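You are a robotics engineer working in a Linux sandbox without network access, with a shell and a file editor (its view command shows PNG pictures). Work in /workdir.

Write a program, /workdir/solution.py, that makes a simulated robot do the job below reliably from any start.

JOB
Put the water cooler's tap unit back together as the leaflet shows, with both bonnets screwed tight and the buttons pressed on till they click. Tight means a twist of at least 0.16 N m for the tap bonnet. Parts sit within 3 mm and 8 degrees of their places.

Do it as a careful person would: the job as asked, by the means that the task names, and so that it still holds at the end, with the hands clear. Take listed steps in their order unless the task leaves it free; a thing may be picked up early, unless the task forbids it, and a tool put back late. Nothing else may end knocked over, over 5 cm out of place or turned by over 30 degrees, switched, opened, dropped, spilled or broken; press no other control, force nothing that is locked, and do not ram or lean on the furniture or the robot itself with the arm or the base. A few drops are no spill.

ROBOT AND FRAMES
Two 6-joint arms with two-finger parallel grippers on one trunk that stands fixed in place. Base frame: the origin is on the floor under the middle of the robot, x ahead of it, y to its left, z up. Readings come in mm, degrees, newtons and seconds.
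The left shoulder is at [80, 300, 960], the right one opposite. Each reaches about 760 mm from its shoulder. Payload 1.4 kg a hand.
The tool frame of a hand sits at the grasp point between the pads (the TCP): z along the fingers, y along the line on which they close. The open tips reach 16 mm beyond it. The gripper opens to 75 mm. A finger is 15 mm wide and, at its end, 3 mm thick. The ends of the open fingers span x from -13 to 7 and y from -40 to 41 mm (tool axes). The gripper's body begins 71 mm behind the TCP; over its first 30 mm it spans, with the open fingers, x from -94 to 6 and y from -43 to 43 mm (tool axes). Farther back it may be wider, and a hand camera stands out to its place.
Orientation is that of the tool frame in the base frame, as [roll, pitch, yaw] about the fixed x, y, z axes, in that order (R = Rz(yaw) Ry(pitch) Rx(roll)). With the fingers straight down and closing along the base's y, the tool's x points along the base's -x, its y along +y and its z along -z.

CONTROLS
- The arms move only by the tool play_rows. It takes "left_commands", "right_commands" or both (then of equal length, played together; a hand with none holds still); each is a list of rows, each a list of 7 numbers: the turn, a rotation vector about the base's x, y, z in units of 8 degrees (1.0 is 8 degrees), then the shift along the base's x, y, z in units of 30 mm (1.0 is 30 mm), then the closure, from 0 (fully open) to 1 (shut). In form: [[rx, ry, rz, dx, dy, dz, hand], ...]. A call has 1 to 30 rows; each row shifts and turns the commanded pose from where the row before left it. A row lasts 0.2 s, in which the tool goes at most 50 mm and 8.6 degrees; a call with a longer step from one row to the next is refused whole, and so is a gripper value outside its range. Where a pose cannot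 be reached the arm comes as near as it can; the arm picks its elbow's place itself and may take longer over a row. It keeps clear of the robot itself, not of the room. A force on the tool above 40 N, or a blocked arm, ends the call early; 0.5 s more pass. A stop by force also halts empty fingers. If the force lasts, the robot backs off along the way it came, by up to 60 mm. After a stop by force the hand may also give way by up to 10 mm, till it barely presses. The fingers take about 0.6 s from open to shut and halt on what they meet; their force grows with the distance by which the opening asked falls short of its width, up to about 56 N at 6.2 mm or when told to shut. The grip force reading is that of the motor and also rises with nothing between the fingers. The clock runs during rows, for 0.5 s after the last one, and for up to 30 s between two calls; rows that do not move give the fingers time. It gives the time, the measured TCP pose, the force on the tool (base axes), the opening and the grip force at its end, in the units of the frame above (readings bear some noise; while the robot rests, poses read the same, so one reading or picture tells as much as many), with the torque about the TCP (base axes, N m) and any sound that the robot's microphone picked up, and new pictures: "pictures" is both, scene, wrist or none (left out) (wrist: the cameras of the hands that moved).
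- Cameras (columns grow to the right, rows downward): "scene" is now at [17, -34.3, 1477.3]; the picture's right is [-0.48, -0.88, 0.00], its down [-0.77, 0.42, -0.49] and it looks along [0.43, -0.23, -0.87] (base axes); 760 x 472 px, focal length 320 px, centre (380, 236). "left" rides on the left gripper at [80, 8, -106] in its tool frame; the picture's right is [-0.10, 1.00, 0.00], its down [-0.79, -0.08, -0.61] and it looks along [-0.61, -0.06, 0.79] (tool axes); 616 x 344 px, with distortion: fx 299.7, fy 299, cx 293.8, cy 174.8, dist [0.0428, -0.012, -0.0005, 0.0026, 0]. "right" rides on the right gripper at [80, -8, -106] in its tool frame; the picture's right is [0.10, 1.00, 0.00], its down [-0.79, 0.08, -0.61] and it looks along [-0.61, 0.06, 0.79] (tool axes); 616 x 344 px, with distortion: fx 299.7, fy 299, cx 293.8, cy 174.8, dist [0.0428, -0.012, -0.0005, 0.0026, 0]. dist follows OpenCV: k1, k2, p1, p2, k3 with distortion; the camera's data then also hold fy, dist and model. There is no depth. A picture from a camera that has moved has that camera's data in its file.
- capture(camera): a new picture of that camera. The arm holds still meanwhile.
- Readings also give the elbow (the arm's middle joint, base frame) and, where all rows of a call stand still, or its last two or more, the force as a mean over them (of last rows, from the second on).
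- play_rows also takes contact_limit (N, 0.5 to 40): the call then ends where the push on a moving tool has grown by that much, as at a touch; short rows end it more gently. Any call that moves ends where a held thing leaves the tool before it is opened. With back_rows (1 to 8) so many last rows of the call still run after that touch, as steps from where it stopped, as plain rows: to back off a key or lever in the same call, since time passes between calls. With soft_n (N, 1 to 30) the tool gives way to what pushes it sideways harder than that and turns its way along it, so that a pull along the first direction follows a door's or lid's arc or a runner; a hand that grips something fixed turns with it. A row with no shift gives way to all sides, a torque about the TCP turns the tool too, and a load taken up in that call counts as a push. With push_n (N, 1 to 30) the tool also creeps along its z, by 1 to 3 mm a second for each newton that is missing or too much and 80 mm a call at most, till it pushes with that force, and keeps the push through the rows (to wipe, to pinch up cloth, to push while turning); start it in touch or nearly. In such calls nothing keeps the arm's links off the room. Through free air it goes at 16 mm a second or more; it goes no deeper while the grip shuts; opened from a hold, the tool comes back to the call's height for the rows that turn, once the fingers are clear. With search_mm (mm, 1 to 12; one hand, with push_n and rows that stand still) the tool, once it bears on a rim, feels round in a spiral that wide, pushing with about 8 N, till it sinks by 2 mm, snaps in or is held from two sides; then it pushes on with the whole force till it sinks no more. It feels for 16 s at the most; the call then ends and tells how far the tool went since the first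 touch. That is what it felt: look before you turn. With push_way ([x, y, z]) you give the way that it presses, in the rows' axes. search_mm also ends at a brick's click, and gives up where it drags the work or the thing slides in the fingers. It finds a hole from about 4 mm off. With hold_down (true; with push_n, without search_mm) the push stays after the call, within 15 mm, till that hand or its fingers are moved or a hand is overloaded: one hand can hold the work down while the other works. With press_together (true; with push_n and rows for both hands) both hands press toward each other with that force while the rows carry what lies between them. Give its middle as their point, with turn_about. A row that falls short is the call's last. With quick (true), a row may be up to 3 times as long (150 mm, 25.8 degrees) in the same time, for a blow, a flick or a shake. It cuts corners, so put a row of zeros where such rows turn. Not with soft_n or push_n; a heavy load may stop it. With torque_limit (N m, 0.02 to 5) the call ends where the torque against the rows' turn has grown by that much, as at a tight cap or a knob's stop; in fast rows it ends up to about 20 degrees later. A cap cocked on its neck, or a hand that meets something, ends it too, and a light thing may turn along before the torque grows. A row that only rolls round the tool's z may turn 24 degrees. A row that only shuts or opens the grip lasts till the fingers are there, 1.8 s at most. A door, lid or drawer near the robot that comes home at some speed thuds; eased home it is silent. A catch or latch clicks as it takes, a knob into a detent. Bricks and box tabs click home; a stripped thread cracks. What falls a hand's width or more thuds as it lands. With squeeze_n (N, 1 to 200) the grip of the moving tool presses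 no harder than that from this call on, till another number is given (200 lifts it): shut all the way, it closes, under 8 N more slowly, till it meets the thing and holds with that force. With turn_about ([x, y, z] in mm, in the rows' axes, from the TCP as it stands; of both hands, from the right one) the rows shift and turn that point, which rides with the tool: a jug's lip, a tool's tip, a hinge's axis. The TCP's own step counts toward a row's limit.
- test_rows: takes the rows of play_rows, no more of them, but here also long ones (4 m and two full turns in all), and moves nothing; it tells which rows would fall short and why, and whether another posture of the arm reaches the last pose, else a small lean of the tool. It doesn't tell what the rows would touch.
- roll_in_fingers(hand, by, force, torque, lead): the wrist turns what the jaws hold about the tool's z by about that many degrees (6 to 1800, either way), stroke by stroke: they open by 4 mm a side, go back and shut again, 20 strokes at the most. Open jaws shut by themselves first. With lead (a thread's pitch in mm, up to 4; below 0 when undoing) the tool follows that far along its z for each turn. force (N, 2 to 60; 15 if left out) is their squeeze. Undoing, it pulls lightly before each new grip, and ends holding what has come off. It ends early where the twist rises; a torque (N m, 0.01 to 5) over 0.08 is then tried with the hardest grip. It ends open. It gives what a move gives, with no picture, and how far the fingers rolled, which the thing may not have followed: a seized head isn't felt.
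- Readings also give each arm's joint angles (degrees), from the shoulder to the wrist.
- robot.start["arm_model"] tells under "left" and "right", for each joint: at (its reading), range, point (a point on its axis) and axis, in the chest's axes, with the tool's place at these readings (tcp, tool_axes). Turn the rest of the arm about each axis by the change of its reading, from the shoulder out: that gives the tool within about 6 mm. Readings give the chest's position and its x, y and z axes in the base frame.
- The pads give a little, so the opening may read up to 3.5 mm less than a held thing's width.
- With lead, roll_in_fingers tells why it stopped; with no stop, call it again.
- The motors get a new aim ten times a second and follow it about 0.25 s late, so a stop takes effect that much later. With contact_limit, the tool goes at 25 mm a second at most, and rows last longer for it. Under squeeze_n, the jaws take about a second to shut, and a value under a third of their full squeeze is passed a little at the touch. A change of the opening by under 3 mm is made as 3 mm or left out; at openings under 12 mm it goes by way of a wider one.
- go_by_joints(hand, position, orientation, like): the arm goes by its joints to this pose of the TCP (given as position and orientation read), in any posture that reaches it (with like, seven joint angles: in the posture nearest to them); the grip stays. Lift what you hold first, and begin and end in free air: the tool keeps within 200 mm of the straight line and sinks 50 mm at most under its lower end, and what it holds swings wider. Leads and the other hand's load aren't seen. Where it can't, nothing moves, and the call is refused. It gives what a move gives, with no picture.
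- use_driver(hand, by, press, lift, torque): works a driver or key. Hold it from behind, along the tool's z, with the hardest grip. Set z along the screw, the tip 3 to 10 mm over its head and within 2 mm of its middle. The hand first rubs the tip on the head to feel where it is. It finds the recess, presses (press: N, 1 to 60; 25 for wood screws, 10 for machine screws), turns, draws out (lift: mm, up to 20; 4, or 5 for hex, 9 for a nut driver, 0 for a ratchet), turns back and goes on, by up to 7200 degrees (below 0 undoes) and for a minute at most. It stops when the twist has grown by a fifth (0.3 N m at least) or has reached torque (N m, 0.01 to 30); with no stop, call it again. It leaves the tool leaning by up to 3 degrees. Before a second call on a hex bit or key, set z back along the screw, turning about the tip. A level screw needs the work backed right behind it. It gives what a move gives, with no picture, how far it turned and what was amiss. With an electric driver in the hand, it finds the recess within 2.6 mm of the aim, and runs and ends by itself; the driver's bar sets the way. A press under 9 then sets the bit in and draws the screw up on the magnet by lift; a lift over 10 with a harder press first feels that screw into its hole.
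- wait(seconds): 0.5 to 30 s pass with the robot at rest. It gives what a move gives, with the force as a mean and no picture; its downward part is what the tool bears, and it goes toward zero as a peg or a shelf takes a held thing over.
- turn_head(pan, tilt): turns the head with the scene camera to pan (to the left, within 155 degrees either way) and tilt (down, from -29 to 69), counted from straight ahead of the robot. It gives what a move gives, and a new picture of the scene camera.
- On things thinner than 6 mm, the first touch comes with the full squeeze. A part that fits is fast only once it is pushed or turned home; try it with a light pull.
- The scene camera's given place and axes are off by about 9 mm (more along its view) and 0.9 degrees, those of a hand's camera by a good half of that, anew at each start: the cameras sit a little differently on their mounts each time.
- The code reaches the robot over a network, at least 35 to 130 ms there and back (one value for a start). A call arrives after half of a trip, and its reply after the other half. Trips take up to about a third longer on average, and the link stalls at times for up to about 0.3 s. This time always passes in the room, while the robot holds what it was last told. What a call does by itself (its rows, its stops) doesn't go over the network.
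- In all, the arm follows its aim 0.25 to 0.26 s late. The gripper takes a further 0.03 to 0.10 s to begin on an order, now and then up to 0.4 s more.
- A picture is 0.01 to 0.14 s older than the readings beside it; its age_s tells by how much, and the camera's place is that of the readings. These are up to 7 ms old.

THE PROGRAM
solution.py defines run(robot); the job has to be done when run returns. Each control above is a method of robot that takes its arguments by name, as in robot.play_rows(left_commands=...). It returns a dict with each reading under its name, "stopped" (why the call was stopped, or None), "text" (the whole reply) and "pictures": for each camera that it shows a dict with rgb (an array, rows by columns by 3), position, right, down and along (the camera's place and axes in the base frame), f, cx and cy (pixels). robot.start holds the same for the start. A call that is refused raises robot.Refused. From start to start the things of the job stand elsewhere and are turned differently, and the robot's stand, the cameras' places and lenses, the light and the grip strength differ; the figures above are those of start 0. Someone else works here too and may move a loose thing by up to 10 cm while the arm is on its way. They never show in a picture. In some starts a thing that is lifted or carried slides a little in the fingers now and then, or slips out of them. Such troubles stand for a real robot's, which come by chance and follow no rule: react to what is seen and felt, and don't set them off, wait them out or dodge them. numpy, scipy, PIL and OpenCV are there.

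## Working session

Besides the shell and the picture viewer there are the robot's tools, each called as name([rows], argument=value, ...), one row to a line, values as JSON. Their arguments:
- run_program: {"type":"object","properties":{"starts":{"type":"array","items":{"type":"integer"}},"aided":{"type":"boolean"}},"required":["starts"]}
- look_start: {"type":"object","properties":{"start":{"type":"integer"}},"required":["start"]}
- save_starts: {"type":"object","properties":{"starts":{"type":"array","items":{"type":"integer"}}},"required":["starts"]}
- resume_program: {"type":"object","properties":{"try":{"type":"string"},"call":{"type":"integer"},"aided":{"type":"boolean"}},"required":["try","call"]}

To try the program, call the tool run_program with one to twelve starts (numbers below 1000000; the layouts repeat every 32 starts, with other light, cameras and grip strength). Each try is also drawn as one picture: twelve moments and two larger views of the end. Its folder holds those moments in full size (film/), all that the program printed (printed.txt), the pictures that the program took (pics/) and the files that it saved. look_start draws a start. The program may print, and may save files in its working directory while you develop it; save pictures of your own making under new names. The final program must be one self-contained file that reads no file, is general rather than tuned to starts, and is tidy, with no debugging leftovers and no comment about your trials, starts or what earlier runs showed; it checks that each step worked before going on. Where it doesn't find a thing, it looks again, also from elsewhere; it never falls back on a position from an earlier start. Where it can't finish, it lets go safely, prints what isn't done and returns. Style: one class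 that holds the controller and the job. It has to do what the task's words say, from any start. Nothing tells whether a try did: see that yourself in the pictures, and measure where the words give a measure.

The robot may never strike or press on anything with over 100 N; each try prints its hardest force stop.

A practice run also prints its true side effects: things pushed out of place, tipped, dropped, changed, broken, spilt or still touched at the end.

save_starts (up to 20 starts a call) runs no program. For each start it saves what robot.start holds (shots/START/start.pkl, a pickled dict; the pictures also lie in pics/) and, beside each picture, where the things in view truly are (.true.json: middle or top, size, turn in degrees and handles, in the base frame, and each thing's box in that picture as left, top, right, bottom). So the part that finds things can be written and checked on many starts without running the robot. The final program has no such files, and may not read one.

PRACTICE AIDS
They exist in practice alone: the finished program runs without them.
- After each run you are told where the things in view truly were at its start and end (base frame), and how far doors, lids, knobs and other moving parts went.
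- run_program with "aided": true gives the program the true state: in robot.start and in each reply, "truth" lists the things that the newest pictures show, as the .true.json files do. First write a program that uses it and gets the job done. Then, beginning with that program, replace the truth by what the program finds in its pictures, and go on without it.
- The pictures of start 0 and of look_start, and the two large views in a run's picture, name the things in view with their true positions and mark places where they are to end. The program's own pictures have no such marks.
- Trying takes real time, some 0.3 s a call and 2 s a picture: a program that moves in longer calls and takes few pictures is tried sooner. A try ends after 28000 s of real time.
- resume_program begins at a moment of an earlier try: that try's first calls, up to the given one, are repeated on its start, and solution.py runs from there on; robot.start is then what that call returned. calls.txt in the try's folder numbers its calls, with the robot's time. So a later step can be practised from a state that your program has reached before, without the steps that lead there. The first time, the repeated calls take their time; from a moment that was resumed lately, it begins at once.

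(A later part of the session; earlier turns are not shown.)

View /tmp/a.png

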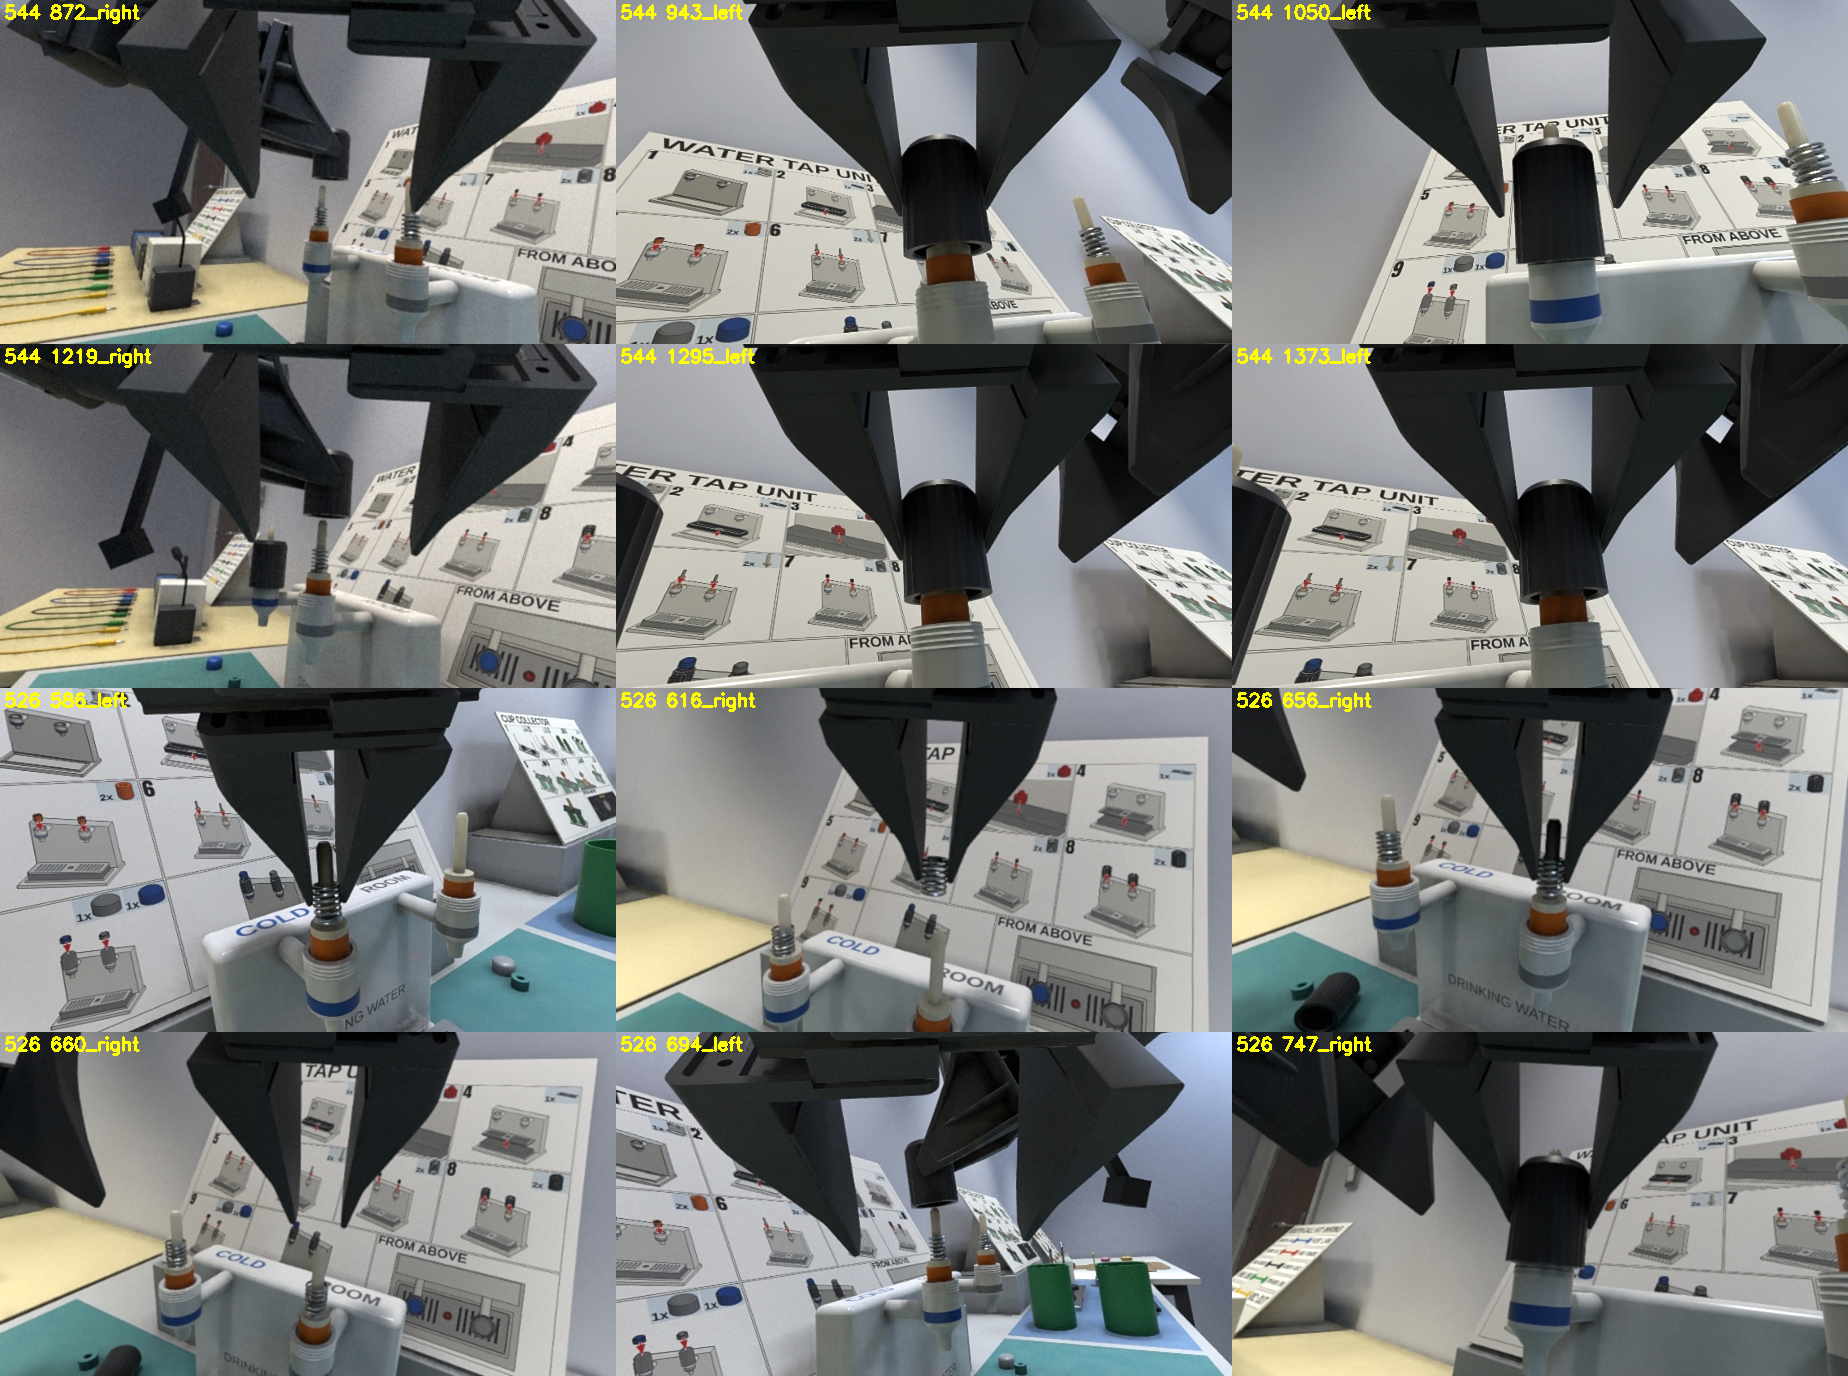

